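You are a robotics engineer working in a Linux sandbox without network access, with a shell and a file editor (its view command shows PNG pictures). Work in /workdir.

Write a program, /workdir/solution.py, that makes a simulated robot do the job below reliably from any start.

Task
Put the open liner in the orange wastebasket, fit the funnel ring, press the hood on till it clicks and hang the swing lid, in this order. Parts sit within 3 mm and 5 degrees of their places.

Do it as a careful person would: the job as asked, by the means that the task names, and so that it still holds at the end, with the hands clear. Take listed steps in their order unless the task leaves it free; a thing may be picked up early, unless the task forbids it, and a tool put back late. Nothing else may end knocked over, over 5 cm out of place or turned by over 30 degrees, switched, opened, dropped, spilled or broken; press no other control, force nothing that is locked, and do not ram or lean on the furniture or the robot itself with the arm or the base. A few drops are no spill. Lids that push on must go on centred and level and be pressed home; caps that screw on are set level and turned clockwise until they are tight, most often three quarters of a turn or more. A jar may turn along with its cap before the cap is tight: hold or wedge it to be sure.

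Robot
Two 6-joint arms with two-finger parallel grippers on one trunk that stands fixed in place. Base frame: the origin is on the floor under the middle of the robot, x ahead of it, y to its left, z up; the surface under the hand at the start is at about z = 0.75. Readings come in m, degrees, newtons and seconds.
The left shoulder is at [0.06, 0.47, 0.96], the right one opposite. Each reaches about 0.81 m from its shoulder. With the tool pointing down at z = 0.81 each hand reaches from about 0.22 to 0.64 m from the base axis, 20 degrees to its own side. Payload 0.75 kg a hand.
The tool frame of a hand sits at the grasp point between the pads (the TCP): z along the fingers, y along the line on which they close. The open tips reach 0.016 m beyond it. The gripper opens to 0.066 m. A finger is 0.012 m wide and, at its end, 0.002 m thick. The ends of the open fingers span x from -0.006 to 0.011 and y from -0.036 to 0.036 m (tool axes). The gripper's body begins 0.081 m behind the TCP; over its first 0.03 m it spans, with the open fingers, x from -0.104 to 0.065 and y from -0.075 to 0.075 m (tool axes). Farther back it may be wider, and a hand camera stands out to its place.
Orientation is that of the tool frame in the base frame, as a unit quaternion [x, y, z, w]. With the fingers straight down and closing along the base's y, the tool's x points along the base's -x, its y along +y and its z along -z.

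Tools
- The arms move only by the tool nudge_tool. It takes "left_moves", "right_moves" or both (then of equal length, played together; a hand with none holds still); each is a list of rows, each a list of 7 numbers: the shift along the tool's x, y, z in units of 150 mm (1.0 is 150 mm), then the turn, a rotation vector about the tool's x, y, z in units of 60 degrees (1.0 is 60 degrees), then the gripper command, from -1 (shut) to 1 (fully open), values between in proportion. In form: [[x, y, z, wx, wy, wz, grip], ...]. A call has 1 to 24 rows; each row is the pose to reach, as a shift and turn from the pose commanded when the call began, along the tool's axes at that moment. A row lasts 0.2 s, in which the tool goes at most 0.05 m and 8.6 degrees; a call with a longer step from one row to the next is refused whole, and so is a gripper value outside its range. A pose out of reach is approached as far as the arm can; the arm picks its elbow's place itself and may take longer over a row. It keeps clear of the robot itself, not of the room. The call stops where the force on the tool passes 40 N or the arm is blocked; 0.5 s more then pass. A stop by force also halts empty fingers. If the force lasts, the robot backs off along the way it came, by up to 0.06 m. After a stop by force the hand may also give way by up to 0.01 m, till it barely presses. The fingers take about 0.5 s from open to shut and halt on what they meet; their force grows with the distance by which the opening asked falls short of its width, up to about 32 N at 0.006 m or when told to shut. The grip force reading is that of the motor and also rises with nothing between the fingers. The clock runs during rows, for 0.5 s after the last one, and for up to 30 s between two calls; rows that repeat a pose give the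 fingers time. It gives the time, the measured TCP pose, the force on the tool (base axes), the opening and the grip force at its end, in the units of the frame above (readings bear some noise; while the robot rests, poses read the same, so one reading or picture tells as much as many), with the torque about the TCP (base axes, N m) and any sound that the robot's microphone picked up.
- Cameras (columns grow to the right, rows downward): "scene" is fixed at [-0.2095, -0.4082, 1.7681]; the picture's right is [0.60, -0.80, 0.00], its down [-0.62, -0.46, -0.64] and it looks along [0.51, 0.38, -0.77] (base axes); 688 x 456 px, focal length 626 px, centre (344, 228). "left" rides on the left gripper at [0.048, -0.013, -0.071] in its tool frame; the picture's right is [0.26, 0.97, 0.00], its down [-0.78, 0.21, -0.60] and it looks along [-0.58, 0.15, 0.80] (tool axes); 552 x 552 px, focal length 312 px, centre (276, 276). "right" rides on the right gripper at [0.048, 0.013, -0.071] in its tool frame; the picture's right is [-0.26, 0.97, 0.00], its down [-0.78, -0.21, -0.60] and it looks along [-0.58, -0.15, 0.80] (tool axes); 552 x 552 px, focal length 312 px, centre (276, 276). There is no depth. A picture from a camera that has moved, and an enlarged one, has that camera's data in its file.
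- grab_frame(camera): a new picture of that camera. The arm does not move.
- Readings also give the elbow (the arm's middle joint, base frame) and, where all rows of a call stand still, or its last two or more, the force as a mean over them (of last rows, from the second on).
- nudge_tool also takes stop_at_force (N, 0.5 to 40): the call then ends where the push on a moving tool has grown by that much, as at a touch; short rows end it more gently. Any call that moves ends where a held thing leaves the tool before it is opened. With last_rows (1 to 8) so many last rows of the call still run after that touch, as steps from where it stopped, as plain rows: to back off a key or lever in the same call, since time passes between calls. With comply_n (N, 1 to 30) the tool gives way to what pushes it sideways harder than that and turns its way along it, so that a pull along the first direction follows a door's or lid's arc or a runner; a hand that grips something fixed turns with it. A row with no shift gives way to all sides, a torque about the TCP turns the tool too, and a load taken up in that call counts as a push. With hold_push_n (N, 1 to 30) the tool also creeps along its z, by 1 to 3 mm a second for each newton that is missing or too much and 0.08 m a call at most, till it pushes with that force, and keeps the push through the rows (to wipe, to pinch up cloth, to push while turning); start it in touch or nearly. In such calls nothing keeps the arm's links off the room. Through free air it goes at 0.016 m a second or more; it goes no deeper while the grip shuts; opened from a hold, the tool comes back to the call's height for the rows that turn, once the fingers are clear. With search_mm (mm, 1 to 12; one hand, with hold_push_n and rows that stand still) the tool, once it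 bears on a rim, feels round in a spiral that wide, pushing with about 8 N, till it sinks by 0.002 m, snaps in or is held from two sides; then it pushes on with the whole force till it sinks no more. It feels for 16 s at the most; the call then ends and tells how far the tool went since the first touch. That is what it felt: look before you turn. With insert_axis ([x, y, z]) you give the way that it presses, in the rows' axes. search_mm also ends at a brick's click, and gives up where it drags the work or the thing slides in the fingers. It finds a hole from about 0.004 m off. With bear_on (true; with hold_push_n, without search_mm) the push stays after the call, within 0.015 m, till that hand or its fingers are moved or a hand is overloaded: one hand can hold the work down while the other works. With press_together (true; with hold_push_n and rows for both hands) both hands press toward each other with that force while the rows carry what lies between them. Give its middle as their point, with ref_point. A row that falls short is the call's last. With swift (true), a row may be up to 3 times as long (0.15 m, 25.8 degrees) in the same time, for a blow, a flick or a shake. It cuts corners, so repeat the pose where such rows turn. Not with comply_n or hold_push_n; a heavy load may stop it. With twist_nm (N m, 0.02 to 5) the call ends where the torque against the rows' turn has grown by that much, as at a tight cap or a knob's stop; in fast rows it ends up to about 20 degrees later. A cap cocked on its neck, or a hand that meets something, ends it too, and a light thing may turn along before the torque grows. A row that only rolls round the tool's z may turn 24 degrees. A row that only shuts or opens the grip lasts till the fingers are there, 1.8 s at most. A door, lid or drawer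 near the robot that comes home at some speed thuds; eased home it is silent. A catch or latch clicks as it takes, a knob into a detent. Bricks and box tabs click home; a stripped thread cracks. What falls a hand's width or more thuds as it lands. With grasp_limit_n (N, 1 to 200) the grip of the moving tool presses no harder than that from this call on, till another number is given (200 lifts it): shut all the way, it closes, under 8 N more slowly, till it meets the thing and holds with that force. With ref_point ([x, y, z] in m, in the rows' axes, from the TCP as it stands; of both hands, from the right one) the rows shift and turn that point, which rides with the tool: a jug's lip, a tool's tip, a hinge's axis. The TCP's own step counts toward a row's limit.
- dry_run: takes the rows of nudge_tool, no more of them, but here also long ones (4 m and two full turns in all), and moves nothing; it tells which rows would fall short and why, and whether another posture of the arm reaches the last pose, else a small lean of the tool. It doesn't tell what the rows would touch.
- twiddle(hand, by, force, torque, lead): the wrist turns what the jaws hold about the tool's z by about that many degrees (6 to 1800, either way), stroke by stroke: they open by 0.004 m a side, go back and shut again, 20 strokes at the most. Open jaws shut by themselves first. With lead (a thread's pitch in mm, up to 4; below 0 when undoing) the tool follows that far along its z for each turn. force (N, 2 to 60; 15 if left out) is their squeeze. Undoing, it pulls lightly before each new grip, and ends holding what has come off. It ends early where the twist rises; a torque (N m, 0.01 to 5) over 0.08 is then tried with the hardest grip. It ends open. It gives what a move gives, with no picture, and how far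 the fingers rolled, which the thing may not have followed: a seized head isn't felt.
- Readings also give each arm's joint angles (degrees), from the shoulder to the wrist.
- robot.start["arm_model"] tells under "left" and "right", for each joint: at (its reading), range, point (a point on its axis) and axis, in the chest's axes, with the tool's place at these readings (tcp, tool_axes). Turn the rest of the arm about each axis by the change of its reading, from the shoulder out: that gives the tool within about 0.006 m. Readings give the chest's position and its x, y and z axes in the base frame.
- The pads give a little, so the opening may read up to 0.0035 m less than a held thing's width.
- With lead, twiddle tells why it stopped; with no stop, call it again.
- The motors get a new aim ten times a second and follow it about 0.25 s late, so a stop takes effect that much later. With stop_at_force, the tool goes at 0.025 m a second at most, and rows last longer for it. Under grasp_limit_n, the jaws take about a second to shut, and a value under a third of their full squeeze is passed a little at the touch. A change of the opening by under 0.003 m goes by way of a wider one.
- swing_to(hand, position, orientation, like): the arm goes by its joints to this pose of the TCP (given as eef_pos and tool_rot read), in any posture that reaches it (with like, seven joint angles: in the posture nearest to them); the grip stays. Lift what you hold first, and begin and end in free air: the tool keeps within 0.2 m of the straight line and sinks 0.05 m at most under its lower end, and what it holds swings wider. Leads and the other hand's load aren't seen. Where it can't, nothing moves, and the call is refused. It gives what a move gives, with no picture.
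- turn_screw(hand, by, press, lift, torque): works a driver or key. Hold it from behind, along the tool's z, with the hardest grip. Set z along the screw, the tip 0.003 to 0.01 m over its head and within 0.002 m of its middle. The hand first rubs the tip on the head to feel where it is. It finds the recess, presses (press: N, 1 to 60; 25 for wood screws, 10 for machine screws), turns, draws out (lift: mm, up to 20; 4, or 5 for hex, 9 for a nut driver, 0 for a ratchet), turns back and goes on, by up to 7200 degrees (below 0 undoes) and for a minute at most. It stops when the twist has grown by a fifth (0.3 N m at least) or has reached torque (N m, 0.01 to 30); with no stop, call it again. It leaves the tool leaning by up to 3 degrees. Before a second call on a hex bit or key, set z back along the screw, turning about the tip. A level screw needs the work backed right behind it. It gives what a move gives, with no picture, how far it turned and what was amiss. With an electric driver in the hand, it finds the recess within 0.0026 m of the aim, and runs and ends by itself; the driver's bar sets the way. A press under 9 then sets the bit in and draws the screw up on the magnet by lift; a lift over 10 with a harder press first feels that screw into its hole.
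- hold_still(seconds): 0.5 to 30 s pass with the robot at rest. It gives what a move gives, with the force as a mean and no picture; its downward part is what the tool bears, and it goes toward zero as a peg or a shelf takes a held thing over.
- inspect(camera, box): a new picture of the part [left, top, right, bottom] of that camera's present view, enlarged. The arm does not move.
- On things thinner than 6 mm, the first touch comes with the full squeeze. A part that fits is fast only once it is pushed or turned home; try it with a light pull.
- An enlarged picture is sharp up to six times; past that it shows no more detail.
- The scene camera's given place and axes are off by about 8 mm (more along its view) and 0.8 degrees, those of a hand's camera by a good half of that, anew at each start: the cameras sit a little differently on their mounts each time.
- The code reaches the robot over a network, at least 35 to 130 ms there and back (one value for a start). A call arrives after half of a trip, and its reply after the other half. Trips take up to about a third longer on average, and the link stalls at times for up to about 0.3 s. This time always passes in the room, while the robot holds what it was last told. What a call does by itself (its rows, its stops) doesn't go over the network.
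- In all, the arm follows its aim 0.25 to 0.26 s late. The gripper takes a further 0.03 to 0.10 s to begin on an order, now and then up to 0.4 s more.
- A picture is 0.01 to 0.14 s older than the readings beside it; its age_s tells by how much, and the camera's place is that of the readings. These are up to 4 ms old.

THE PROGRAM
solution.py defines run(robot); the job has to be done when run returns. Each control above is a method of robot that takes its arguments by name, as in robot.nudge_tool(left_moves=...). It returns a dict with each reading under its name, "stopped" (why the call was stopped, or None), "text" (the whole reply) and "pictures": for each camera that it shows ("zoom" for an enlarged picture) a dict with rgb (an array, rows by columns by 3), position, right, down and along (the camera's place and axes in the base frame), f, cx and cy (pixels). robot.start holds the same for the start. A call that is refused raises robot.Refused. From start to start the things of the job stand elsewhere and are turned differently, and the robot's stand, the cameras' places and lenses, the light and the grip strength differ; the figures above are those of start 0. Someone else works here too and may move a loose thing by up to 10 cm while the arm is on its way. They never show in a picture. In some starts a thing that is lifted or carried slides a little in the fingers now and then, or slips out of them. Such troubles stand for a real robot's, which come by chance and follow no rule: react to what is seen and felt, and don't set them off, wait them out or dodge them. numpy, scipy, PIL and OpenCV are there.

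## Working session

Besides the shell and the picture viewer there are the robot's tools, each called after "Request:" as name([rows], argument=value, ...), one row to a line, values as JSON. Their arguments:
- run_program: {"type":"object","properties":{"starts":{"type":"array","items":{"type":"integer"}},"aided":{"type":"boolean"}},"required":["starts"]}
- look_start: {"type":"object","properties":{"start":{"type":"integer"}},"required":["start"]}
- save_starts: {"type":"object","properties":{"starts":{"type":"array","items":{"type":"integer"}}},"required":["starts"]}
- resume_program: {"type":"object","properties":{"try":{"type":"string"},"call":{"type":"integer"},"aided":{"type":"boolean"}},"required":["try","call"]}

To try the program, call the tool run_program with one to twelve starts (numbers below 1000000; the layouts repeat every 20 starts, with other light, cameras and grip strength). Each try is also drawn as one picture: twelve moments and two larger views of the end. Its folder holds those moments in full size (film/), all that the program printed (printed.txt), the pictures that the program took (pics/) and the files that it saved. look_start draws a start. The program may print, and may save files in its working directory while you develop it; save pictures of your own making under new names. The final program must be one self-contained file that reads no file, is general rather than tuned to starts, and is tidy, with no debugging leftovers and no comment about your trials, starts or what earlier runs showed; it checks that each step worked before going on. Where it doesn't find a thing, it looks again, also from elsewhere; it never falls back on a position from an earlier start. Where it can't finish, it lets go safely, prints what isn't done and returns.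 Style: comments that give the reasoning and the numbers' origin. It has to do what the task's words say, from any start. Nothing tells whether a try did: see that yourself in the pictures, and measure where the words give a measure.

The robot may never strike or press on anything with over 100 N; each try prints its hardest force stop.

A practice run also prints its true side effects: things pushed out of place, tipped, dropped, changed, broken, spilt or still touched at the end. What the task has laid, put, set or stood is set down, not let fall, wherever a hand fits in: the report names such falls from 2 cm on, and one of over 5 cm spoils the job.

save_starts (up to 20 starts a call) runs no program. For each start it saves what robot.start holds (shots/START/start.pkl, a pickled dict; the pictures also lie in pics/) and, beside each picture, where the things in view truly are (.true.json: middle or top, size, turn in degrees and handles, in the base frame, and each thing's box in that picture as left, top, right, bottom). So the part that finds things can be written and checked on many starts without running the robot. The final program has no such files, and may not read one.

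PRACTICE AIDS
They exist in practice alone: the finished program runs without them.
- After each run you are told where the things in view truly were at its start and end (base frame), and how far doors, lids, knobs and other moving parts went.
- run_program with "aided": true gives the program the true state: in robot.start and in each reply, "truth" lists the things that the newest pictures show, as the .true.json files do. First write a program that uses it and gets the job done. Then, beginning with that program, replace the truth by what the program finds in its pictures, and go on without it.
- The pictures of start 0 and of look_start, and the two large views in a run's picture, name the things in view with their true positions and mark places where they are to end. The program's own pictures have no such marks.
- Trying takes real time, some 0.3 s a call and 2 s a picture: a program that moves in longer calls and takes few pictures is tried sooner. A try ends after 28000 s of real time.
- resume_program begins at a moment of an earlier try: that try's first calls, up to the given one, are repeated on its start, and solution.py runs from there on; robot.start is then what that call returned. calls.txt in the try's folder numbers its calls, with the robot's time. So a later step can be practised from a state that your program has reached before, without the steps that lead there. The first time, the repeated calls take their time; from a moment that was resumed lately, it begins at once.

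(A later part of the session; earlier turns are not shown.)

```bash
cd /workdir; cat src/a_geometry.py src/b_vision.py
```

```text
"""Assembles a swing-lid wastebasket: liner, funnel ring, hood and lid, in this order.

The arms are soft and their readings are off by millimetres, while the fits are tight. So all
that counts is measured with the hands' cameras, by fitting the parts' outlines to the pictures:
one hand holds a part while the other watches it and the basket together. Each part is measured
again once it is let go, and is pushed to the middle or fitted anew if it does not sit right.

Poses are 4 x 4 matrices in the base frame; lengths are in m and angles in radians unless told.
"""

import collections
import contextlib
import copy
import itertools

import cv2
import numpy as np
from scipy.spatial.transform import Rotation

MM = 0.001
DEG = np.pi / 180
TABLE = 0.75  # height of the work surface, from the robot's description
HANDS = ("left", "right")


# ---------------------------------------------------------------- rigid motions

def pose(position=(0, 0, 0), turn=(0, 0, 0)):
    """4 x 4 pose from a position and a rotation vector."""
    result = np.eye(4)
    result[:3, :3] = Rotation.from_rotvec(turn).as_matrix()
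    result[:3, 3] = position
    return result


def shift(x=0.0, y=0.0, z=0.0):
    return pose((x, y, z))


def spin(x=0.0, y=0.0, z=0.0):
    return pose(turn=(x, y, z))


def inverse(frame):
    result = np.eye(4)
    result[:3, :3] = frame[:3, :3].T
    result[:3, 3] = -frame[:3, :3].T @ frame[:3, 3]
    return result


def apply(frame, points):
    return np.asarray(points) @ frame[:3, :3].T + frame[:3, 3]


def offset(frame, other):
    """Shift and rotation vector that lead from frame to other, in the frame's axes."""
    step = inverse(frame) @ other
    return np.r_[step[:3, 3], Rotation.from_matrix(step[:3, :3]).as_rotvec()]


def moved(frame, step):
    """The reverse of offset."""
    return frame @ pose(step[:3], step[3:])


def from_axes(x, y, z, position):
    """Pose from axes that are rounded, hence not quite square to each other."""
    return pose(position, Rotation.from_matrix(np.c_[x, y, z]).as_rotvec())


def heading(frame):
    return np.arctan2(frame[1, 0], frame[0, 0])


def same_way(frame, like):
    """The pose, or its half turn (after which all parts look the same), whichever is nearer to like."""
    return frame if frame[:3, 0] @ like[:3, 0] > 0 else frame @ spin(z=np.pi)


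def about(point, turn):
    """A turn by a rotation vector about a point."""
    return pose(point, turn) @ shift(*-np.asarray(point))


def unit(vectors):
    return vectors / np.maximum(np.linalg.norm(vectors, axis=-1, keepdims=True), 1e-12)


def dot(a, b):
    return (a * b).sum(-1)


# ---------------------------------------------------------------- shapes

def outline(half_x, half_y, z, radius=0):
    """Level rectangle, with rounded corners if a radius is given."""
    points = []
    for k, (sx, sy) in enumerate(((1, 1), (-1, 1), (-1, -1), (1, -1))):
        for angle in np.linspace(k, k + 1, 5 if radius else 1) * np.pi / 2:
            points.append((sx * (half_x - radius) + radius * np.cos(angle),
                           sy * (half_y - radius) + radius * np.sin(angle), z))
    return points


def skin(*loops):
    """Triangles that join each closed loop to the next."""
    return [triangle for a, b in zip(loops, loops[1:]) for i in range(len(a))
            for triangle in ((a[i - 1], a[i], b[i]), (a[i - 1], b[i], b[i - 1]))]


def cap(loop):
    return [(loop[0], a, b) for a, b in zip(loop[1:], loop[2:])]


def slab(x0, x1, top, bottom):
    """Prism along x; top and bottom give the y >= 0 half of its symmetric section."""
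    top, bottom = ([(-y, z) for y, z in half[::-1] if y > 0] + half for half in (top, bottom))
    ends = [[(x, y, z) for y, z in top + bottom[::-1]] for x in (x0, x1)]
    return skin(*ends) + [triangle for e in ends for i in range(len(top) - 1)
                          for triangle in cap([e[i], e[i + 1], e[-2 - i], e[-1 - i]])]


def rod(x0, x1, z, radius):
    ends = [[(x, radius * np.cos(a), z + radius * np.sin(a))
             for a in np.arange(14) * np.pi / 7] for x in (x0, x1)]
    return skin(*ends) + cap(ends[1])


def behind(triangles, eye, points):
    """Which points have a triangle between them and the eye."""
    rays, corners = points - eye, triangles - eye
    sides = np.cross(corners, np.roll(corners, -1, 1))
    volume = dot(sides[:, 0], corners[:, 2])
    a, b, c = (rays @ (sides[:, k] * np.sign(volume)[:, None]).T for k in range(3))
    # A point's own faces must not count, so the last 0.4 mm of the ray are left out.
    reach = 1 - 0.4 * MM / np.linalg.norm(rays, axis=1, keepdims=True)
    return ((a > 0) & (b > 0) & (c > 0) & (np.abs(volume) < (a + b + c) * reach)).any(1)


class Shape:
    """A part's surface and points every 3 mm along its edges.

    The origin is the middle of the part's foot, x runs along its long side. `painted` are the
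    faces that show the part's colour from above; `slack` is how far the real part may differ.
    The arguments are in mm.
    """

    def __init__(self, name, colour, triangles, painted=None, slack=0.6):
        self.name, self.colour, self.slack = name, colour, slack * MM
        self.triangles, self.painted = np.array(triangles) * MM, np.array(painted or triangles) * MM
        self.size = np.abs(self.triangles).max((0, 1))
        wings = {}
        for triangle in self.triangles.round(7):
            for k in range(3):
                ends = tuple(sorted(map(tuple, (triangle[k - 2], triangle[k - 1]))))
                wings.setdefault(ends, []).append(triangle[k])
        samples = []
        for (a, b), tips in wings.items():
            a, span = np.array(a), np.subtract(b, a)
            along, tips = unit(span), np.array([tips[0], tips[-1]]) - a
            faces = unit(tips - np.outer(tips @ along, along))
            count = int(np.linalg.norm(span) / (3 * MM) + 0.5)
            if faces[0] @ faces[1] > -0.995:
                samples += [(a + span * (i + 0.5) / count, along, *faces) for i in range(count)]
        self.points, self.along, self.face_a, self.face_b = np.array(samples).transpose(1, 0, 2)
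        # The facets of something rounded show as an edge only on the contour.
        self.sharp = dot(self.face_a, self.face_b) > -0.75
        self.tints = np.full(len(self.points), colour, object)

    def joined(self, other, frame, edges=True):
        """The basket's shape with a part fixed on top, whose colour is then the one to look for.

        The basket hides what is under 0.13 m. A ring's edges are dropped once it is covered,
        since the hood may have pushed it.
        """
        both = copy.copy(self)
        both.colour, both.painted = other.colour, apply(frame, other.painted)
        both.painted = both.painted[both.painted[:, :, 2].min(1) > 0.13]
        both.triangles = np.concatenate([self.triangles, apply(frame, other.triangles)])
        both.size = np.abs(both.triangles).max((0, 1))
        added = {"points": apply(frame, other.points), "sharp": other.sharp, "tints": other.tints,
                 **{name: getattr(other, name) @ frame[:3, :3].T for name in ("along", "face_a", "face_b")}}
        old, new = self.tints != "white", (added["points"][:, 2] > 0.125) & edges
        for name, values in added.items():
            setattr(both, name, np.concatenate([getattr(self, name)[old], values[new]]))
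        return both

    def visible(self, eye):
        """Indices of the edge points seen from eye, and which of them lie on a contour."""
        across = np.cross(self.along, self.points - eye)
        contour = dot(across, self.face_a) * dot(across, self.face_b) > 0
        index = np.flatnonzero(contour | self.sharp)
        index = index[~behind(self.triangles, eye, self.points[index])]
        return index, contour[index]


def make_shapes():
    """The five parts. The sizes (mm) were measured by fitting these forms to enlarged pictures."""
    foot, floor = outline(67.6, 54.6, 0, 8), outline(65, 52.5, 4, 5)
    rim = [outline(73.85 + out, 61.35 + out, 148.7 + up, 7.4 + out)
           for out, up in 1.5 * np.array([(np.cos(a), np.sin(a)) for a in np.linspace(0, np.pi, 6)])]
    basket = cap(foot) + cap(floor) + skin(foot, *rim, floor)
    heel = [outline(60.5 - inset, 46.8 - inset, z, 3.5 - inset) for inset, z in ((2.5, 0), (0.7, 0.7), (0, 2.5))]
    mouth = outline(60.8, 47.5, 132, 3.5)
    liner = cap(heel[0]) + skin(*heel, mouth)
    section = [outline(*corner) for corner in (
        (75, 62.5, 25), (66.2, 53.7, 25), (66.2, 53.7, 22.5), (67.3, 54.8, 22.49),
        (44.5, 32.3, 0.8), (46.4, 34.4, 0), (69.3, 56.8, 22.5), (75, 62.5, 22.5))]
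    ring, flange = skin(*section, section[0]), skin(*section[:2])
    section = [outline(*corner) for corner in (
        (79.2, 66.7, 0), (79.1, 66.6, 18), (59.2, 49.5, 18), (59.2, 49.5, 15.5),
        (76.5, 64, 15.5), (76.5, 64, 0))]
    gable = [(3.1, 46.3), (3.11, 51), (7.8, 56.8), (55.5, 18.01)]
    hood = skin(*section, section[0])
    lid = (slab(-58.2, 58.2, [(0, 30.8), (46, 2.6)], [(0, 27), (44.8, 0)])
           + slab(-21.6, 21.6, [(2.7, 44.2)], [(2.7, 29)]))
    for side in (1, -1):
        hood += slab(side * 59.3, side * 64.2, gable, [(y, 18) for y, _ in gable])
        lid += rod(side * 58.2, side * 68, 28.9, 2.4)
    return (Shape("wastebasket", "orange", basket), Shape("liner", "black", liner, liner + cap(mouth), slack=1.6),
            Shape("funnel ring", "white", ring, flange), Shape("hood", "slate", hood),
            Shape("swing lid", "orange", lid))


BASKET, LINER, RING, HOOD, LID = make_shapes()
# The liner as seen from straight above: its mouth is wrinkled, but a patch on its floor shows sharply.
LINER_FLOOR = Shape("liner", "black", cap(outline(46, 33, 2, 5)), slack=1.6)
LINER_FLOOR.triangles, LINER_FLOOR.painted, LINER_FLOOR.size = LINER.triangles, LINER.painted, LINER.size

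TIP = shift(3 * MM, 0, 16 * MM)  # middle of the fingers' end in the tool frame
# Points on the gripper's hull: the body as the robot's description gives it, fingers, camera and wrist.
HULL = np.array([(x, y, z) for x in (-0.104, -0.02, 0.065) for y in (-0.075, 0, 0.075) for z in (-0.081, -0.111)]
                + [(x, y, -0.036) for x in (-0.023, 0.021) for y in (-0.045, 0.045)]
                + [(0.06, 0, -0.06), (0, 0, -0.16), (0, 0, -0.21)])
# More closely set points on what faces the work: the fingers' rail, the body and the camera's front.
UNDERSIDE = np.concatenate([
    np.linspace((x0, side * y, z0), (x1, side * y, z1), 8) for side in (-1, 0, 1)
    for x0, x1, y, z0, z1 in ((-34, 21, 75, -72, -72), (-104, -34, 30, -81, -81), (30, 66, 32, -84, -57))]) * MM
# A finger's outline as its own camera sees it, in the tool frame with y counted from the
# pad: the back, the end and the front edge. Triangulated from pictures at several openings.
FINGER_EDGES = np.array([[(15.4, 16.4, -18), (9.1, 2.1, 14)],
                         [(7.6, 0.4, 16), (-0.9, 0.4, 16)],
                         [(-3.1, 0.7, 11), (-15.6, 4.1, -25)]]) * MM


def gripper_surface(opening):
    """Triangles that wrap the fingers and the hand a little generously, in the tool frame."""
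    def section(x0, x1, y0, y1, z):
        return [(x0, y0, z), (x1, y0, z), (x1, y1, z), (x0, y1, z)]

    finger = [section(-3.5, 10, -0.7, 3, 17.3), section(-15.5, 17, 0, 18.5, -18),
              section(-23, 21, 0, 32, -36), section(-34, 21, 0, 42, -72)]
    finger = np.array(skin(*finger) + cap(finger[0])) + (0, opening / 2 / MM, 0)
    body = [section(-34, 21, -75, 75, -72), section(-45, 30, -75, 75, -115),
            section(-30, 30, -30, 30, -116), section(-30, 30, -30, 30, -220)]
    return np.concatenate([finger, finger * (1, -1, 1), skin(*body) + cap(body[0])]) * MM


# ---------------------------------------------------------------- pictures

def sample(image, pixels):
    """Bilinear lookup; pixels has the shape (rows, columns, 2)."""
    return cv2.remap(image, pixels.astype(np.float32), None, cv2.INTER_LINEAR,
                     borderMode=cv2.BORDER_REPLICATE)


def soft_step(value, low, high):
    """-1 up to low, +1 from high on."""
    return np.clip(2 * (value - low) / (high - low) - 1, -1, 1)


class Body:
    """Something whose pose is estimated: a camera, or a part with its shape.

    `doubt` holds the standard deviations of the pose along and about its own axes.
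    """

    def __init__(self, frame, doubt, shape=None):
        self.pose, self.doubt, self.shape = frame, np.array(doubt, float), shape


STANDING = (0.05, 0.05, 0.2 * MM, 0.1 * DEG, 0.1 * DEG, 0.5)  # free only on its support
FIXED = (0.01 * MM,) * 3 + (0.01 * DEG,) * 3
WIDE_SEARCH = (30, 18, 11, 7, 5, 3, 2.5)


class Picture:
    """A picture, its camera, and the grippers (triangles in the camera's frame) that hide things."""

    def __init__(self, data, camera, screens=()):
        self.rgb, self.camera, self.screens = data["rgb"], camera, list(screens)
        self.focal = data["f"]
        self.centre = np.array([data["cx"], data["cy"]]) - 0.5  # pixel centres are whole numbers
        self.limit = np.array(self.rgb.shape[1::-1])
        # The root evens out the noise and lifts edges in the dark parts.
        root = cv2.GaussianBlur(np.sqrt(self.rgb.astype(np.float32) / 255 + 0.01), (0, 0), 0.9)
        self.slope = [cv2.Sobel(root, cv2.CV_32F, *order) / 8 for order in ((1, 0), (0, 1))]
        self.noise = float(np.median(np.linalg.norm(self.slope[0], axis=2)))
        self.colours = {}

    def pixels(self, points):
        """Points of the camera's frame in the picture."""
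        return self.centre + self.focal * points[..., :2] / np.maximum(points[..., 2:], 1 * MM)

    def paint(self, triangles, scale=1.0, corner=(0, 0), size=None):
        """Mask of triangles (camera frame), scaled and cut out from corner on."""
        size = np.ceil(self.limit * scale).astype(int) if size is None else size
        mask = np.zeros(size[::-1], np.uint8)
        corners = (self.pixels(triangles) + 0.5) * scale - 0.5 - corner
        for triangle in np.round(np.clip(corners, -1e5, 1e5) * 8).astype(np.int32):
            cv2.fillConvexPoly(mask, triangle, 1, shift=3)
        return mask

    def colour(self, name):
        """Map from -1 to 1 of how much a pixel looks like the named colour."""
        if not self.colours:
            rgb = cv2.GaussianBlur(self.rgb.astype(np.float32), (0, 0), 1.2) + 4
            # The light's cast and strength come from the grey table: it fills most of the
            # picture's dull (chroma under 0.3) and not dark pixels.
            light = rgb.mean(2)
            dull = (np.ptp(rgb, axis=2) < 0.3 * rgb.max(2)) & (light > 0.6 * np.percentile(light, 85))
            rgb /= np.median(rgb[dull], 0) if dull.any() else light.mean()
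            red, green, blue = rgb.transpose(2, 0, 1)
            light = rgb.mean(2)
            around = cv2.medianBlur(np.uint8(np.clip(light * 120, 0, 255)), 41) / np.float32(120)
            self.colours = {
                "orange": np.minimum(soft_step(np.log(red / green), 0.12, 0.4), soft_step(red, 0.2, 0.4)),
< truncated lines 328-353 >
... @ body.pose
        index, contour = shape.visible(inverse(view)[:3, 3])
        points = apply(view, shape.points[index])
        pixels = self.pixels(points)
        along, inward = (unit(self.pixels(apply(view, shape.points[index] + 0.1 * MM * way[index])) - pixels)
                         for way in (shape.along, shape.face_a + shape.face_b))
        normal = along[:, ::-1] * (-1, 1)
        normal *= np.where(dot(normal, inward) > 0, -1, 1)[:, None]
        shown = (points[:, 2] > 0.02) & ((pixels > 3) & (pixels < self.limit - 4)).all(1)
        # An edge that only just peeps out from behind something would be taken for that thing's edge.
        beside = points + 3 * shape.slack * np.c_[normal, np.zeros(len(normal))]
        for screen in self.screens + [apply(inverse(self.camera.pose) @ other.pose, other.shape.triangles)
                                      for other in others if other is not body]:
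            for spots in (points, beside):
                shown[shown] = ~behind(screen, np.zeros(3), spots[shown])
        index, contour, pixels, along, normal = (values[shown] for values in (index, contour, pixels, along, normal))
        if not len(index):
            return np.zeros((0, 3)), pixels, pixels, np.zeros(0), contour
        steps = np.arange(-reach, reach + 0.25, 0.5)
        line = pixels[:, None] + normal[:, None] * steps[:, None]
        # Three parallel lines are averaged, against the grain.
        slope = np.stack([sum(sample(s, line + k * along[:, None]) for k in (-2, 0, 2)) / 3
                          for s in self.slope], -1)
        strength, stray = (np.linalg.norm(dot(slope, way[:, None, None]), axis=2) for way in (normal, along))
        middle = strength[:, 1:-1]
        peak = ((middle > strength[:, :-2]) & (middle >= strength[:, 2:])
                & (middle > 2.5 * stray[:, 1:-1]) & (middle > 0.002 + 1.5 * self.noise))
        merit = peak * np.minimum(middle / 0.03, 1)  # an edge counts fully from a slope of 0.03 a pixel on
        # On a contour, an edge at which the part's colour ends counts thrice as much as a shadow's or a glint's.
        for tint in set(shape.tints[index]):
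            mine = contour & (shape.tints[index] == tint)
            drop = sum(np.sign(k) * sample(self.colour(tint), line[:, 1:-1] - k * normal[:, None])
                       for k in (-4, -2, 2, 4))
            merit[mine] *= np.clip(drop[mine] / 3, 0, 1) * 0.67 + 0.33
        # Rims have edges side by side, and the nearest one is often the wrong one. So a wide search
        # first lets all points vote for a common shift, and then takes the edges nearest to that.
        expected, spread = np.zeros((len(index), 1)), reach
        if vote:
            shifts = np.array(list(itertools.product(np.linspace(-0.8, 0.8, 21) * reach, repeat=2)))
            shifts = shifts[np.linalg.norm(shifts, axis=1) < 0.81 * reach]
            nearness = np.exp(-(np.subtract.outer(steps[1:-1], steps) / (0.15 * reach)) ** 2)
            ballots = (merit[:, :, None] * nearness[None]).max(1) * np.where(contour, 1, 0.5)[:, None]
            votes = np.take_along_axis(ballots, np.round(2 * (normal @ shifts.T + reach)).astype(int), 1).sum(0)
            expected = normal @ shifts[np.argmax(votes * (1 - 0.1 * dot(shifts, shifts) / reach ** 2))][:, None]
            spread = reach / 2
        merit = merit * np.exp(-2 * ((steps[1:-1] - expected) / spread) ** 2)
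        best, rows = merit.argmax(1) + 1, np.arange(len(index))
        a, b, c = (strength[rows, best + k] for k in (-1, 0, 1))
        distance = steps[best] + np.clip(0.25 * (a - c) / np.minimum(a - 2 * b + c, -1e-9), -0.5, 0.5)
        weight = (merit.max(1) > 0) * np.minimum(b / 0.03, 1)
        return shape.points[index], normal, pixels + normal * distance[:, None], weight, contour

    def support(self, body, others=()):
        """Share of the body's contour that an edge confirms, and how many points show."""
        points, normal, found, weight, contour = self.edges(body, others, 3 * self.grain(body))
        miss = dot(self.pixels(apply(inverse(self.camera.pose) @ body.pose, points)) - found, normal)
        hits = (weight > 0) & (np.abs(miss) < 1.3 * self.grain(body))
        return (hits[contour].mean() if contour.any() else 0.0), int(contour.sum())


def fit(pictures, parts, reaches=WIDE_SEARCH):
    """Moves cameras and parts, each as its doubt allows, till the parts' edges meet the pictures'.

    Gauss-Newton on the distances across the edges, with Cauchy weights against clutter.
    Each entry of reaches is one new search for the edges, that many grains wide if the doubts
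    call for as much.
    """
    bodies = list({id(b): b for b in [p.camera for p in pictures] + list(parts)}.values())
    slot = {id(body): slice(6 * k, 6 * k + 6) for k, body in enumerate(bodies)}
    priors = [body.pose for body in bodies]
    stiffness = np.concatenate([body.doubt for body in bodies]) ** -2.0
    for reach in reaches:
        matches = []
        for picture, part in itertools.product(pictures, parts):
            grain = picture.grain(part)
            width = min(reach * grain, max(3 * grain, 2.5 * picture.uncertainty(part)))
            matches.append((picture, part, grain, width, picture.edges(part, parts, width, vote=width > 5 * grain)))
        for _ in range(3):
            hessian = np.diag(stiffness)
            gradient = stiffness * np.concatenate([offset(a, b.pose) for a, b in zip(priors, bodies)])
            for picture, part, grain, width, (points, normal, found, weight, contour) in matches:
                view = inverse(picture.camera.pose) @ part.pose
                seen = apply(view, points)
                miss = dot(picture.pixels(seen) - found, normal)
                pull = np.c_[normal, -dot(normal, seen[:, :2]) / seen[:, 2]] * picture.focal / seen[:, 2:]
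                own = pull @ view[:3, :3]
                jacobian = np.zeros((len(points), len(gradient)))
                jacobian[:, slot[id(picture.camera)]] = -np.c_[pull, np.cross(seen, pull)]
                jacobian[:, slot[id(part)]] = np.c_[own, np.cross(points, own)]
                # Neighbouring points err alike, so each counts as a reading good to 2 grains only.
                trust = weight * np.where(contour, 1, 0.5) / (1 + (4 * miss / width) ** 2) / (2 * grain) ** 2
                hessian += jacobian.T @ (jacobian * trust[:, None])
                gradient += jacobian.T @ (miss * trust)
            step = -np.linalg.solve(hessian, gradient)
            for body in bodies:
                body.pose = moved(body.pose, step[slot[id(body)]])


def agreement(pictures, body, others):
    """Share of the body's contour, over all pictures, that an edge confirms."""
    shares, counts = np.array([picture.support(body, others) for picture in pictures]).T
    return shares @ counts / max(counts.sum(), 1)


def guesses(picture, shape, rests, region, count=4):
    """The poses on the table at which the shape's colour and outline suit the picture best.

    A mask of the shape, ringed by a band that should have another colour, is slid over
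    the colour map at a third of the size. Perspective changes the mask, so it is drawn
    anew for each 7 cm cell of the region ((x0, x1), (y0, y1)) and each 15 degrees.
    """
    scale, margin, cell = 1 / 3, 150, 0.07
    colour = cv2.resize(picture.colour(shape.colour), None, fx=scale, fy=scale, interpolation=cv2.INTER_AREA)
    for screen in picture.screens:
        colour[picture.paint(screen, scale, size=np.array(colour.shape[::-1])) > 0] = 0
    colour = np.pad(colour, margin)
    to_camera, found = inverse(picture.camera.pose), []
    axes = [np.linspace(low + cell / 2, high - cell / 2, max(1, round((high - low) / cell)))
            for low, high in region]
    for (x, y), rest in itertools.product(itertools.product(*axes), rests):
        top = apply(shift(x, y, TABLE) @ rest, shape.painted.reshape(-1, 3))
        middle = apply(to_camera, np.array([x, y, top[:, 2].mean()]))
        spot = picture.pixels(middle)
        if middle[2] < 0.1 or (spot < 0).any() or (spot > picture.limit).any():
            continue
        slide = int(0.7 * cell * picture.focal * scale / middle[2]) + 1
        for yaw in np.arange(0, 180 if rest[2, 2] ** 2 > 0.99 else 360, 15) * DEG:
            view = to_camera @ shift(x, y, TABLE) @ spin(z=yaw) @ rest
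            pixels = picture.pixels(apply(view, shape.triangles.reshape(-1, 3))) * scale
            corner = np.floor(pixels.min(0)).astype(int) - 5
            size = np.ceil(pixels.max(0)).astype(int) + 5 - corner
            low, high = corner + margin - slide, corner + margin + size + slide
            if (low < 0).any() or (high > colour.shape[::-1]).any():
                continue
            window = colour[low[1]:high[1], low[0]:high[0]]
            if (window > 0).mean() < 0.03:
                break
            mask = picture.paint(apply(view, shape.painted), scale, corner, size)
            band = cv2.dilate(mask, np.ones((7, 7), np.uint8)) - mask
            score = cv2.matchTemplate(window, np.float32(mask / mask.sum() - band / band.sum()), cv2.TM_CCORR)
            _, best, _, at = cv2.minMaxLoc(score)
            ray = picture.camera.pose[:3, :3] @ np.r_[
                (spot + (np.array(at) - slide) / scale - picture.centre) / picture.focal, 1]
            eye = picture.camera.pose[:3, 3]
            place = eye + ray * (top[:, 2].mean() - eye[2]) / min(ray[2], -0.05)
            found.append((best / 2, shift(place[0], place[1], TABLE) @ spin(z=yaw) @ rest))
    chosen = []
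    for score, frame in sorted(found, key=lambda entry: -entry[0]):
        if score > 0.2 and len(chosen) < count and all(
                np.linalg.norm(frame[:3, 3] - other[:3, 3]) > 0.03 or abs(frame[:3, 0] @ other[:3, 0]) < 0.85
                or frame[:3, 2] @ other[:3, 2] < 0.85 for other in chosen):
            chosen.append(frame)
    return chosen


def colour_match(picture, part):
    """How well the part's colour fills its painted faces and ends at their border (up to 1)."""
    mask = picture.paint(apply(inverse(picture.camera.pose) @ part.pose, part.shape.painted))
    band = cv2.dilate(mask, np.ones((13, 13), np.uint8)) - mask
    for screen in picture.screens:
        free = 1 - picture.paint(screen)
        mask, band = mask * free, band * free
    if not mask.any() or not band.any():
        return 0.0
    colour = picture.colour(part.shape.colour)
    return float(colour[mask > 0].mean() - colour[band > 0].mean()) / 2


def colour_share(picture, part, others):
    """The share of points on the part's painted faces that have its colour, of those that show."""
    to_camera = inverse(picture.camera.pose)
    weights = np.array([mix for mix in itertools.product(range(1, 7), repeat=3) if sum(mix) == 8]) / 8
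    points = apply(to_camera @ part.pose, weights @ part.shape.painted).reshape(-1, 3)
    points = points[((picture.pixels(points) > 0) & (picture.pixels(points) < picture.limit)).all(1)]
    for screen in picture.screens + [apply(to_camera @ body.pose, body.shape.triangles) for body in (part, *others)]:
        points = points[~behind(screen, np.zeros(3), points)]
    if not len(points):
        return 0.0
    return (sample(picture.colour(part.shape.colour), picture.pixels(points)[None]) > -0.4).mean()


def recognise(picture, shape, region, expected=(), rests=(np.eye(4),)):
    """The best fit of a shape that lies on the table within the region, or None.

    A thing of like colour, such as the flat spare bag, fits a piece of the contour only, or
    only if the camera is turned by more than the arm can err. The picture's camera is left at
    the pose that goes with the fit.
    """
    camera, best = picture.camera.pose, (0, None, picture.camera.pose)
    for guess in [*expected, *guesses(picture, shape, rests, region)]:
        picture.camera.pose, part = camera, Body(guess, STANDING, shape)
        fit([picture], [part])
        (support, count), colour = picture.support(part), colour_match(picture, part)
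        whole = shape.visible((inverse(part.pose) @ picture.camera.pose)[:3, 3])[1].sum()
        turn = np.linalg.norm(offset(camera, picture.camera.pose)[3:])
        if support > 0.68 and support * count > whole / 2 and colour > 0.35 and turn < 7.5 * DEG:
            best = max(best, (support + colour / 4, part, picture.camera.pose), key=lambda entry: entry[0])
    picture.camera.pose = best[2]
    return best[1]


def camera_mount(hand, data):
    """Pose in the tool frame of a hand's camera, corrected by where its open fingers show.

    The camera sits some mm off its given place; the fingers are the reference that counts.
    data is a picture with fully open fingers; the nominal place is from the robot's description.
    """
    side = 1 if hand == "left" else -1
    nominal = from_axes((side * 0.2566, 0.9665, 0), (-0.7756, side * 0.206, -0.5968),
                        (-0.5768, side * 0.1529, 0.8025), (0.048, -side * 0.0125, -0.0715))
    picture = Picture(data, None)
    light = cv2.GaussianBlur(np.sqrt(picture.rgb.max(2).astype(np.float32) / 255), (0, 0), 1)
    points, along = [], []
    for finger, ((a, b), count) in itertools.product((1, -1), zip(FINGER_EDGES, (24, 8, 24))):
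        points += list((np.linspace(a, b, count) + (0, 0.033, 0)) * (1, finger, 1))
        along += [(b - a) * (finger, 1, finger) / 100] * count
    points, along = np.array(points), np.array(along)

    def project(error, points=points):
        return picture.pixels(apply(inverse(shift(*error[:3]) @ nominal @ spin(*error[3:])), points))

    error = np.zeros(6)
    outward = unit(project(error, points + along) - project(error))[:, ::-1] * (-1, 1)
    grid = np.array(list(itertools.product(range(-12, 13), range(-10, 11), range(-12, 13, 2)))) * MM
    pixels = project(error, points - grid[:, None])
    contrast = sample(light, pixels + 3 * outward) - sample(light, pixels - 3 * outward)
    error[:3] = grid[np.clip(contrast, -0.15, 0.15).mean(1).argmax()]
    stiffness = np.array((10 * MM,) * 3 + (0.7 * DEG,) * 3) ** -2.0
    for reach in (5, 3, 3):
        steps = np.arange(-reach, reach + 0.1, 0.25)
        line = project(error)[:, None] + outward[:, None] * steps[:, None]
        rise = sample(light, line + 0.75 * outward[:, None]) - sample(light, line - 0.75 * outward[:, None])
        miss = steps[rise.argmax(1)]
        trust = (rise.max(1) > 0.04) / (1 + (3 * miss / reach) ** 2)
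        jacobian = np.array([dot(project(error + 1e-5 * e) - project(error), outward) / 1e-5 for e in np.eye(6)])
        error += np.linalg.solve(jacobian * trust @ jacobian.T + np.diag(stiffness),
                                 jacobian @ (trust * miss) - stiffness * error)
    confirmed = (rise.max(1) > 0.04) & (np.abs(miss) < 1.1)
    return shift(*error[:3]) @ nominal @ spin(*error[3:]), confirmed.reshape(2, -1).mean(1).min()
```

```bash
cd /workdir; sed -n 68,100p src/b_vision.py; cat src/c_arm.py src/d_rig.py
```

```text
            light = rgb.mean(2)
            around = cv2.medianBlur(np.uint8(np.clip(light * 120, 0, 255)), 41) / np.float32(120)
            self.colours = {
                "orange": np.minimum(soft_step(np.log(red / green), 0.12, 0.4), soft_step(red, 0.2, 0.4)),
                "black": -soft_step(red, 0.45, 0.8),
                "slate": np.minimum(soft_step(np.log(blue / red), 0.03, 0.2), -soft_step(blue, 1.0, 1.3)),
                "white": np.minimum(soft_step(light / np.maximum(around, 0.85), 1.0, 1.2),
                                    -soft_step(np.abs(np.log(red / blue)), 0.2, 0.4))}
        return self.colours[name]

    def scale(self, body):
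        """Pixels for a metre at the body."""
        return self.focal / np.linalg.norm(apply(body.pose, (0, 0, 0.8 * body.shape.size[2])) - self.camera.pose[:3, 3])

    def grain(self, body):
        """The unit in which the body's edges are judged: a pixel, or more if it is close or enlarged."""
        return max(1.0, body.shape.slack * self.scale(body) / 1.3)

    def uncertainty(self, body):
        """By how many pixels the doubts about body and camera may put an edge off."""
        spreads = np.array([body.doubt[0], body.doubt[3:].max() * body.shape.size.max() / 2, self.camera.doubt[0]])
        return np.linalg.norm([*spreads * self.scale(body), self.camera.doubt[3] * self.focal])

    def edges(self, body, others, reach, vote=False):
        """Looks for the body's edges within reach pixels of where its pose puts them.

        Returns the edge points that should show (body frame), the edges' normals in the
        picture, the pixels found, their weights (0: none found) and the contour flags.
        """
        shape, view = body.shape, inverse(self.camera.pose) @ body.pose
        index, contour = shape.visible(inverse(view)[:3, 3])
        points = apply(view, shape.points[index])
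        pixels = self.pixels(points)


# ---------------------------------------------------------------- arms

class Linkage:
    """Kinematics of one arm, sized from robot.start["arm_model"].

    The six angles turn about z, y, y, z, y, z of an arm that points straight up at zero.
    """

    def __init__(self, start, hand):
        model = start["arm_model"][hand]
        chest = from_axes(*start["chest axes"], start["chest position"])
        joints = [0, 1, 3, 4, 5, 6]  # the model's third joint is a dummy without travel
        _, shoulder, elbow, _, wrist, _ = np.array(model["point"])[joints]
        self.base = chest @ shift(*shoulder)
        self.upper, self.fore, self.palm = np.linalg.norm(
            np.diff([shoulder, elbow, wrist, model["tcp"]], axis=0), axis=1)
        # The upper arm is cranked forward; the left arm counts its three rolls the other way.
        self.crank = np.arccos(unit(elbow - shoulder)[2]) - model["at"][1] * DEG
        mirror = np.sign(model["axis"][0][2])
        self.limits = np.sort(np.array(model["range"])[joints].T * (mirror, 1, 1, mirror, 1, mirror), 0) * DEG

    def frames(self, angles):
        """Frames after each of the six joints; the last one is the tool's."""
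        a = angles
        steps = (spin(z=a[0]), spin(y=a[1]),
                 pose(self.upper * np.array([np.sin(self.crank), 0, np.cos(self.crank)]), (0, a[2], 0)),
                 spin(z=a[3]), pose((0, 0, self.fore), (0, a[4], 0)), pose((0, 0, self.palm), (0, 0, a[5])))
        return list(itertools.accumulate(steps, np.matmul, initial=self.base))[1:]

    def tool(self, angles):
        return self.frames(angles)[-1]

    def levers(self, angles):
        """The lever that a downward force at the tool has on each joint."""
        frames = self.frames(angles)
        return np.array([frame[:3, axis] @ np.cross((frames[5] - frame)[:3, 3], (0, 0, -1))
                         for frame, axis in zip(frames, (2, 1, 1, 2, 1, 2))])

    def angles(self, tool):
        """Joint angles with the elbow up and the wrist bent down, or None out of reach."""
        tool = inverse(self.base) @ tool
        x, y, z = tool[:3, 3] - self.palm * tool[:3, 2]
        bend = (x * x + y * y + z * z - self.upper ** 2 - self.fore ** 2) / (2 * self.upper * self.fore)
        if abs(bend) > 1.01:
            return None
        bend = np.arccos(np.clip(bend, -1, 1))
        waist = np.arctan2(y, x)
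        lean = (np.arctan2(np.hypot(x, y), z)
                - np.arctan2(self.fore * np.sin(bend), self.upper + self.fore * np.cos(bend)))
        wrist = (spin(y=-lean - bend) @ spin(z=-waist) @ tool)[:3, :3]
        return np.array([waist, lean - self.crank, bend + self.crank, np.arctan2(wrist[1, 2], wrist[0, 2]),
                         np.arccos(np.clip(wrist[2, 2], -1, 1)), np.arctan2(wrist[2, 1], -wrist[2, 0])])

    def solve(self, tool):
        """As angles, but None also near a joint's limit, the stretched arm or the robot's body."""
        angles = self.angles(tool)
        if angles is None or angles[2] < self.crank + 12 * DEG or angles[4] < 15 * DEG:
            return None
        # The robot keeps its hands off its platform and its arms' feet; the bounds are those of dry_run.
        x, y, z = apply(tool, HULL).T
        from_foot = np.hypot(x - self.base[0, 3], y - self.base[1, 3])
        if (((x < 0.195) & (z < 0.835)) | ((from_foot < 0.11) & (z < 1))).any():
            return None
        return angles if ((angles > self.limits[0] + 7 * DEG) & (angles < self.limits[1] - 7 * DEG)).all() else None


class Trouble(Exception):
    """A step did not work out; the text says how."""


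# The joints are soft and have friction. Measured: each gives by SAG for a metre of lever, and
# slides only while its command leads by LEAD, plus LEAD_BY_LEVER for a metre of lever.
SAG = np.array([0, 2.05, 1.43, 1.6, 1.6, 0]) * DEG
LEAD = np.array([0.28, 0, 0.2, 0.2, 0.18, 0.35]) * DEG
LEAD_BY_LEVER = np.array([0, 1.45, 1.1, 0, 0, 0]) * DEG
FULL_OPENING = 0.066
DOWN = spin(y=np.pi)  # fingers down, closing along y
PARKING = (0.24, 0.45, 1.14)  # high, and ahead of the shoulder (left hand; mirrored for the right)


class Hand:
    """One arm. All poses here are true ones: the readings are corrected by `error`."""

    def __init__(self, rig, name):
        self.rig, self.name = rig, name
        self.side = 1 if name == "left" else -1
        self.linkage = Linkage(rig.reading, name)
        self.error = np.zeros(6)  # true minus read joint angles, learnt from the pictures
        self.aim = self.read()  # joint angles last asked for
        self.bias, self.drag = np.zeros(6), np.zeros(6)  # sag and friction beyond the model, here and now
        self.opening = FULL_OPENING  # opening last commanded
        self.caution = 1  # weight of firmness and clearance in the choice of grips; it grows with each mishap
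        self.reserve = 28 * DEG  # the elbow's least bend in a plan; this much leaves 2 cm of reach
        self.mount, self.mount_quality = camera_mount(name, rig.reading["pictures"][name])

    def as_read(self):
        reading = self.rig.reading
        return pose(reading[self.name + "_eef_pos"], Rotation.from_quat(reading[self.name + "_tool_rot"]).as_rotvec())

    def read(self):
        return self.linkage.angles(self.as_read())

    def tool(self):
        return self.linkage.tool(self.read() + self.error)

    def width(self):
        return self.rig.reading[self.name + "_gripper_width"]

    def looking(self, eye, target, up):
        """Tool pose that puts the camera at eye, with the target 18 degrees above the picture's
        middle, where the fingers do not hide it."""
        along = unit(np.subtract(target, eye))
        right = unit(np.cross(along, up))
        return from_axes(right, np.cross(along, right), along, eye) @ spin(x=-18 * DEG) @ inverse(self.mount)

    def angles_for(self, tool):
        angles = self.linkage.angles(tool)
        if angles is None:
            raise Trouble(f"a pose is out of the {self.name} hand's reach")
        return angles - self.error

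    def sag(self, angles):
        return SAG * self.linkage.levers(angles)

    def rows(self, path):
        """Rows for nudge_tool that lead through these joint angles, with the sag made good."""
        origin, *tools = (self.linkage.tool(angles - self.sag(angles)) for angles in (self.aim, *path))
        return [[*map(float, offset(origin, tool) / np.repeat([0.15, 60 * DEG], 3)),
                 2 * float(self.opening) / FULL_OPENING - 1] for tool in tools]

    def play(self, path, **options):
        for k in range(0, len(path), 24):
            self.rig.send({self: path[k:k + 24]}, **options)

    def timed(self, corners, pace):
        """Joint angles for each 0.2 s along the corners, at pace times 0.15 m and 35 degrees a second."""
        path = np.concatenate([corners[:1]] + [np.linspace(a, b, 9)[1:] for a, b in zip(corners, corners[1:])])
        tools = [self.linkage.tool(angles) for angles in path]
        steps = np.array([offset(a, b) for a, b in zip(tools, tools[1:])]).reshape(-1, 2, 3)
        clock = np.r_[0, np.cumsum((np.linalg.norm(steps, axis=2) / (0.03, 7 * DEG)).max(1) / pace + 1e-6)]
        ticks = np.linspace(0, clock[-1], int(clock[-1]) + 2)[1:]
        return np.array([np.interp(ticks, clock, joint) for joint in path.T]).T

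    def move(self, waypoints, pace=1.0):
        self.play(self.timed([self.aim, *waypoints], pace))

    def go(self, tool, pace=1.0):
        self.move([self.angles_for(tool)], pace)

    def glide(self, tool, pace=0.5):
        """As go, but in a straight line."""
        start = self.tool()
        self.move([self.angles_for(moved(start, offset(start, tool) * share))
                   for share in (0.25, 0.5, 0.75, 1)], pace)

    def drawn_back(self, tool):
        """The waypoint over a pose, and nearer to the shoulder, by which the hand comes and goes, if it is in reach."""
        homeward = 0.03 * unit((self.linkage.base - tool)[:2, 3])
        ways = [self.linkage.solve(shift(*homeward, up) @ tool) for up in (0.11, 0.07, 0.04)]
        return [angles - self.error for angles in ways if angles is not None][:1]

    def park(self):
        parking = self.angles_for(shift(*np.multiply(PARKING, (1, self.side, 1))) @ DOWN)
        if np.abs(parking - self.aim)[:5].max() > 3 * DEG:
            low = self.tool()[2, 3] < 1.08
            self.move(self.drawn_back(self.tool()) * int(low) + [np.r_[parking[:5], self.aim[5]]])
        # Rows count from the robot's last command, which a stop leaves unknown. Free air tells it.
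        if np.abs(self.aim - self.read()).max() > 1.5 * DEG:
            print("  resync", (self.aim - self.read()) / DEG)  #D
            self.aim = self.read()
        self.bias, self.drag = np.zeros(6), np.zeros(6)

    def retreat(self):
        """Parks from wherever a mishap has left the hand."""
        if self.tool()[2, 3] < 0.96:
            self.glide(self.tool() @ shift(z=-0.035), 0.2)
        self.park()

    def visit(self, tool):
        """Goes to a pose by way of the parking place, where the wide hand has room to roll."""
        self.park()
        goal = self.angles_for(tool)
        self.move([np.r_[self.aim[:5], goal[5]]], 1.2)
        self.move(self.drawn_back(tool) + [goal])

    def grip(self, opening, **options):
        self.opening = opening
        self.play([self.aim] * 4, **options)

    def step(self, goal, pace, free):
        """A precise move to joint angles, good to about 1 mm. The command leads each joint by what
        its friction takes, and lets off at the end, or the joint would creep on.

        What a move through free air misses by goes half into the next one's lead.
        """
        here = self.read()
        course = np.sign(goal - here) * (np.abs(goal - here) > 0.08 * DEG)
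        lead = self.bias + course * (LEAD + LEAD_BY_LEVER * np.abs(self.linkage.levers(goal)) + self.drag)
        path = [here, *self.timed([here, goal], pace), goal, goal, goal]
        self.play([angles + lead for angles in path] + [goal + self.bias])
        if free:
            miss = np.clip(goal - self.read(), -0.6 * DEG, 0.6 * DEG) * (np.abs(goal - here) > 0.25 * DEG) / 4
            self.bias, self.drag = self.bias + miss, self.drag + course * miss

    def follow(self, tool, pace=0.1, free=False):
        """Goes precisely along a straight line, in steps of 25 mm at most."""
        start = self.tool()
        way = offset(start, tool)
        for share in np.linspace(0, 1, int(np.linalg.norm(way[:3]) / 0.025) + 2)[1:]:
            self.step(self.angles_for(moved(start, way * share)), pace, free)

    def land(self, tool, pace=0.2):
        """As follow, through free air, with up to three more steps to get within 0.8 mm sideways."""
        for _ in range(4):
            self.follow(tool, pace, free=True)
            if np.linalg.norm((self.tool() - tool)[:3, 3] * (1, 1, 0.5)) < 0.8 * MM:
                break


# ---------------------------------------------------------------- seeing with the hands

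WORK_AREA = ((0.14, 0.7), (-0.77, 0.63))
# Camera places and the points looked at (left hand; mirrored for the right) for searching the
# table: high, and on the robot's side of the clutter at the back.
LOOKOUTS = [((0.25, 0.42, 1.24), (0.38, 0.4, 0.76)), ((0.25, 0.22, 1.24), (0.4, 0.16, 0.78)),
            ((0.32, 0.1, 1.2), (0.44, -0.02, 0.83)), ((0.38, 0.3, 1.24), (0.5, 0.25, 0.78)),
            ((0.18, 0.3, 1.2), (0.26, 0.2, 0.78)), ((0.36, 0.55, 1.22), (0.45, 0.58, 0.76))]
UNCALIBRATED = (0.01,) * 3 + (3 * DEG,) * 3
CALIBRATED = (4 * MM,) * 3 + (1.2 * DEG,) * 3


class Rig:
    """The robot, its hands and what is known about the parts' places."""

    def __init__(self, robot):
        self.robot, self.reading = robot, robot.start
        self.hands = [Hand(self, name) for name in HANDS]
        self.left, self.right = self.hands
        self.spots = []  # x, y and yaw of each place where a part has stood
        self.spot_of = {}  # part's name -> index of its present spot
        self.leeway = (0.05, 15 * DEG)  # a part that seems farther off its spot has been moved; wide till calibrated
        self.snapped = False  # whether the microphone has heard something snap home
        self.sightings = []  # (hand, read joint angles, index of the spot, part in the tool frame)

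    def other(self, hand):
        return self.right if hand is self.left else self.left

    def place(self, shape):
        x, y, yaw = self.spots[self.spot_of[shape.name]]
        return shift(x, y, TABLE) @ spin(z=yaw)

    def new_spot(self, shape, frame):
        """Notes that a part has come to stand elsewhere."""
        self.spot_of[shape.name] = len(self.spots)
        self.spots.append(np.r_[frame[:2, 3], heading(frame)])

    def send(self, paths, **options):
        """Moves one hand or both; paths gives the joint angles for each of their rows."""
        try:
            self.reading = self.robot.nudge_tool(
                **{hand.name + "_moves": hand.rows(path) for hand, path in paths.items()}, **options)
        except self.robot.Refused as refusal:
            raise Trouble(f"a move was refused ({refusal})") from None
        self.snapped |= "snap" in str(self.reading.get("heard"))
        short = any(np.abs(path[-1] - hand.read()).max() > 8 * DEG for hand, path in paths.items())
        for hand, path in paths.items():
            # After a stop, or a row that fell short, the robot's command is where the tool is.
            hand.aim = hand.read() + hand.sag(hand.read()) if self.reading["stopped"] or short else np.array(path[-1])
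            hand.caution += bool(self.reading["stopped"])
        if self.reading["stopped"] or short:
            raise Trouble(f"a move ended early ({self.reading['stopped'] or 'out of reach'})")

    def rest(self, seconds=0.5):
        self.reading = self.robot.hold_still(seconds=seconds)

    def picture(self, hand, around=None, radius=0.125):
        """A new picture of the hand's camera, enlarged to a ball around a point if one is given."""
        camera = hand.tool() @ hand.mount
        if around is None:
            data = self.robot.grab_frame(camera=hand.name)["pictures"][hand.name]
            if hand.mount_quality < 0.9 and hand.width() > FULL_OPENING - 0.6 * MM:
                hand.mount, hand.mount_quality = max(
                    (hand.mount, hand.mount_quality), camera_mount(hand.name, data), key=lambda m: m[1])
                camera = hand.tool() @ hand.mount
        else:
            lens = self.robot.start["pictures"][hand.name]
            size = len(lens["rgb"])
            x, y, z = apply(inverse(camera), around)
            half = int(np.clip(1.1 * lens["f"] * radius / z, 70, size / 2))
            u, v = np.clip(np.array([x, y]) * lens["f"] / z + size / 2, half, size - half).astype(int).tolist()
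            box = [u - half, v - half, u + half, v + half]
            data = self.robot.inspect(camera=hand.name, box=box)["pictures"]["zoom"]
        known = sum(sighting[0] is hand for sighting in self.sightings) > 2
        return Picture(data, Body(camera, CALIBRATED if known else UNCALIBRATED),
                       [apply(inverse(camera) @ h.tool(), gripper_surface(h.width())) for h in self.hands])

    def calibrate(self):
        """Fits the joints' errors and the spots to the sightings so far.

        Constant joint offsets explain the readings' error to about 1 mm and 0.3 degrees.
        """
        spread = np.tile([0.8, 0.8, 0.8, 2.5, 2.5, 2.5], 2) * DEG

        def misfit(values):
            errors, spots = values[:12].reshape(2, 6), values[12:].reshape(-1, 3)
            return np.concatenate([values[:12] / spread] + [
                offset(shift(*spots[number, :2], TABLE) @ spin(z=spots[number, 2]),
                       hand.linkage.tool(angles + errors[self.hands.index(hand)]) @ seen)
                / np.repeat([1.5 * MM, 0.6 * DEG], 3) for hand, angles, number, seen in self.sightings])

        values = np.concatenate([hand.error for hand in self.hands] + self.spots)
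        for _ in range(2):
            miss = misfit(values)
            weight = (1 + (miss / 2) ** 2) ** -0.25
            jacobian = np.array([misfit(values + 1e-6 * e) - miss for e in np.eye(len(values))]).T / 1e-6
            values = values - np.linalg.lstsq(jacobian * weight[:, None], miss * weight, rcond=1e-9)[0]
        self.left.error, self.right.error = values[:12].reshape(2, 6)
        self.spots = list(values[12:].reshape(-1, 3))

    def record(self, hand, picture, part):
        """Learns from a part that stands upright on the table; returns its pose as this hand sees it."""
        name, seen = part.shape.name, part.pose
        if name in self.spot_of:
            seen = same_way(seen, self.place(part.shape))
            step = offset(self.place(part.shape), seen)
        if name not in self.spot_of or np.hypot(*step[:2]) > self.leeway[0] or abs(step[5]) > self.leeway[1]:
            self.new_spot(part.shape, seen)
        in_tool = hand.mount @ inverse(picture.camera.pose) @ seen
        self.sightings.append((hand, hand.read(), self.spot_of[name], in_tool))
        self.calibrate()
        picture.camera.pose = hand.tool() @ hand.mount
        print("  seen", hand.name, name, self.spot_of[name], fmt(offset(self.place(part.shape), hand.tool() @ in_tool)))  #D
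        return hand.tool() @ in_tool

    def search(self, hand, shapes, looks=1):
        """Looks from one lookout after the other, at least `looks`, till all shapes are found.

        Returns those that were not.
        """
        missing = list(shapes)
        self.other(hand).park()
        hand.park()
        for number, lookout in enumerate(LOOKOUTS):
            if not missing and number >= looks:
                break
            hand.opening = FULL_OPENING
            hand.go(hand.looking(*np.multiply(lookout, (1, hand.side, 1)), up=(-1, 0, 0)))
            picture = self.picture(hand)
            for shape in shapes:
                part = recognise(picture, shape, WORK_AREA, [self.place(shape)] if shape.name in self.spot_of else [])
                if part:
                    self.record(hand, picture, part)
                    missing = [other for other in missing if other is not shape]
        hand.park()
        return missing

    def relocate(self, hand, shape, picture):
        """Fits a part that should stand near its last place to the picture, and learns from that.

        Returns its pose as this hand sees it; the picture's camera is left to go with that pose.
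        """
        last, camera, fits = self.place(shape), picture.camera.pose, []
        for x, y in ((0, 0), (1, 0), (-1, 0), (0, 1), (0, -1)):
            picture.camera.pose, part = camera, Body(last @ shift(0.01 * x, 0.01 * y), STANDING, shape)
            fit([picture], [part])
            support, count = picture.support(part)
            print("  relocate %.2f/%d" % (support, count), fmt(offset(last, part.pose)))  #D
            fits.append((support * (count > 60), part, picture.camera.pose))
            if max(entry[0] for entry in fits) > (0.85 if len(fits) < 3 else 0.75):
                break
        support, part, picture.camera.pose = max(fits, key=lambda entry: entry[0])
        if support < 0.57 or np.abs(offset(last, part.pose)[:2]).max() > 0.025:
            raise Trouble(f"the {shape.name} is not where it was")
        return same_way(self.record(hand, picture, part), last)
```

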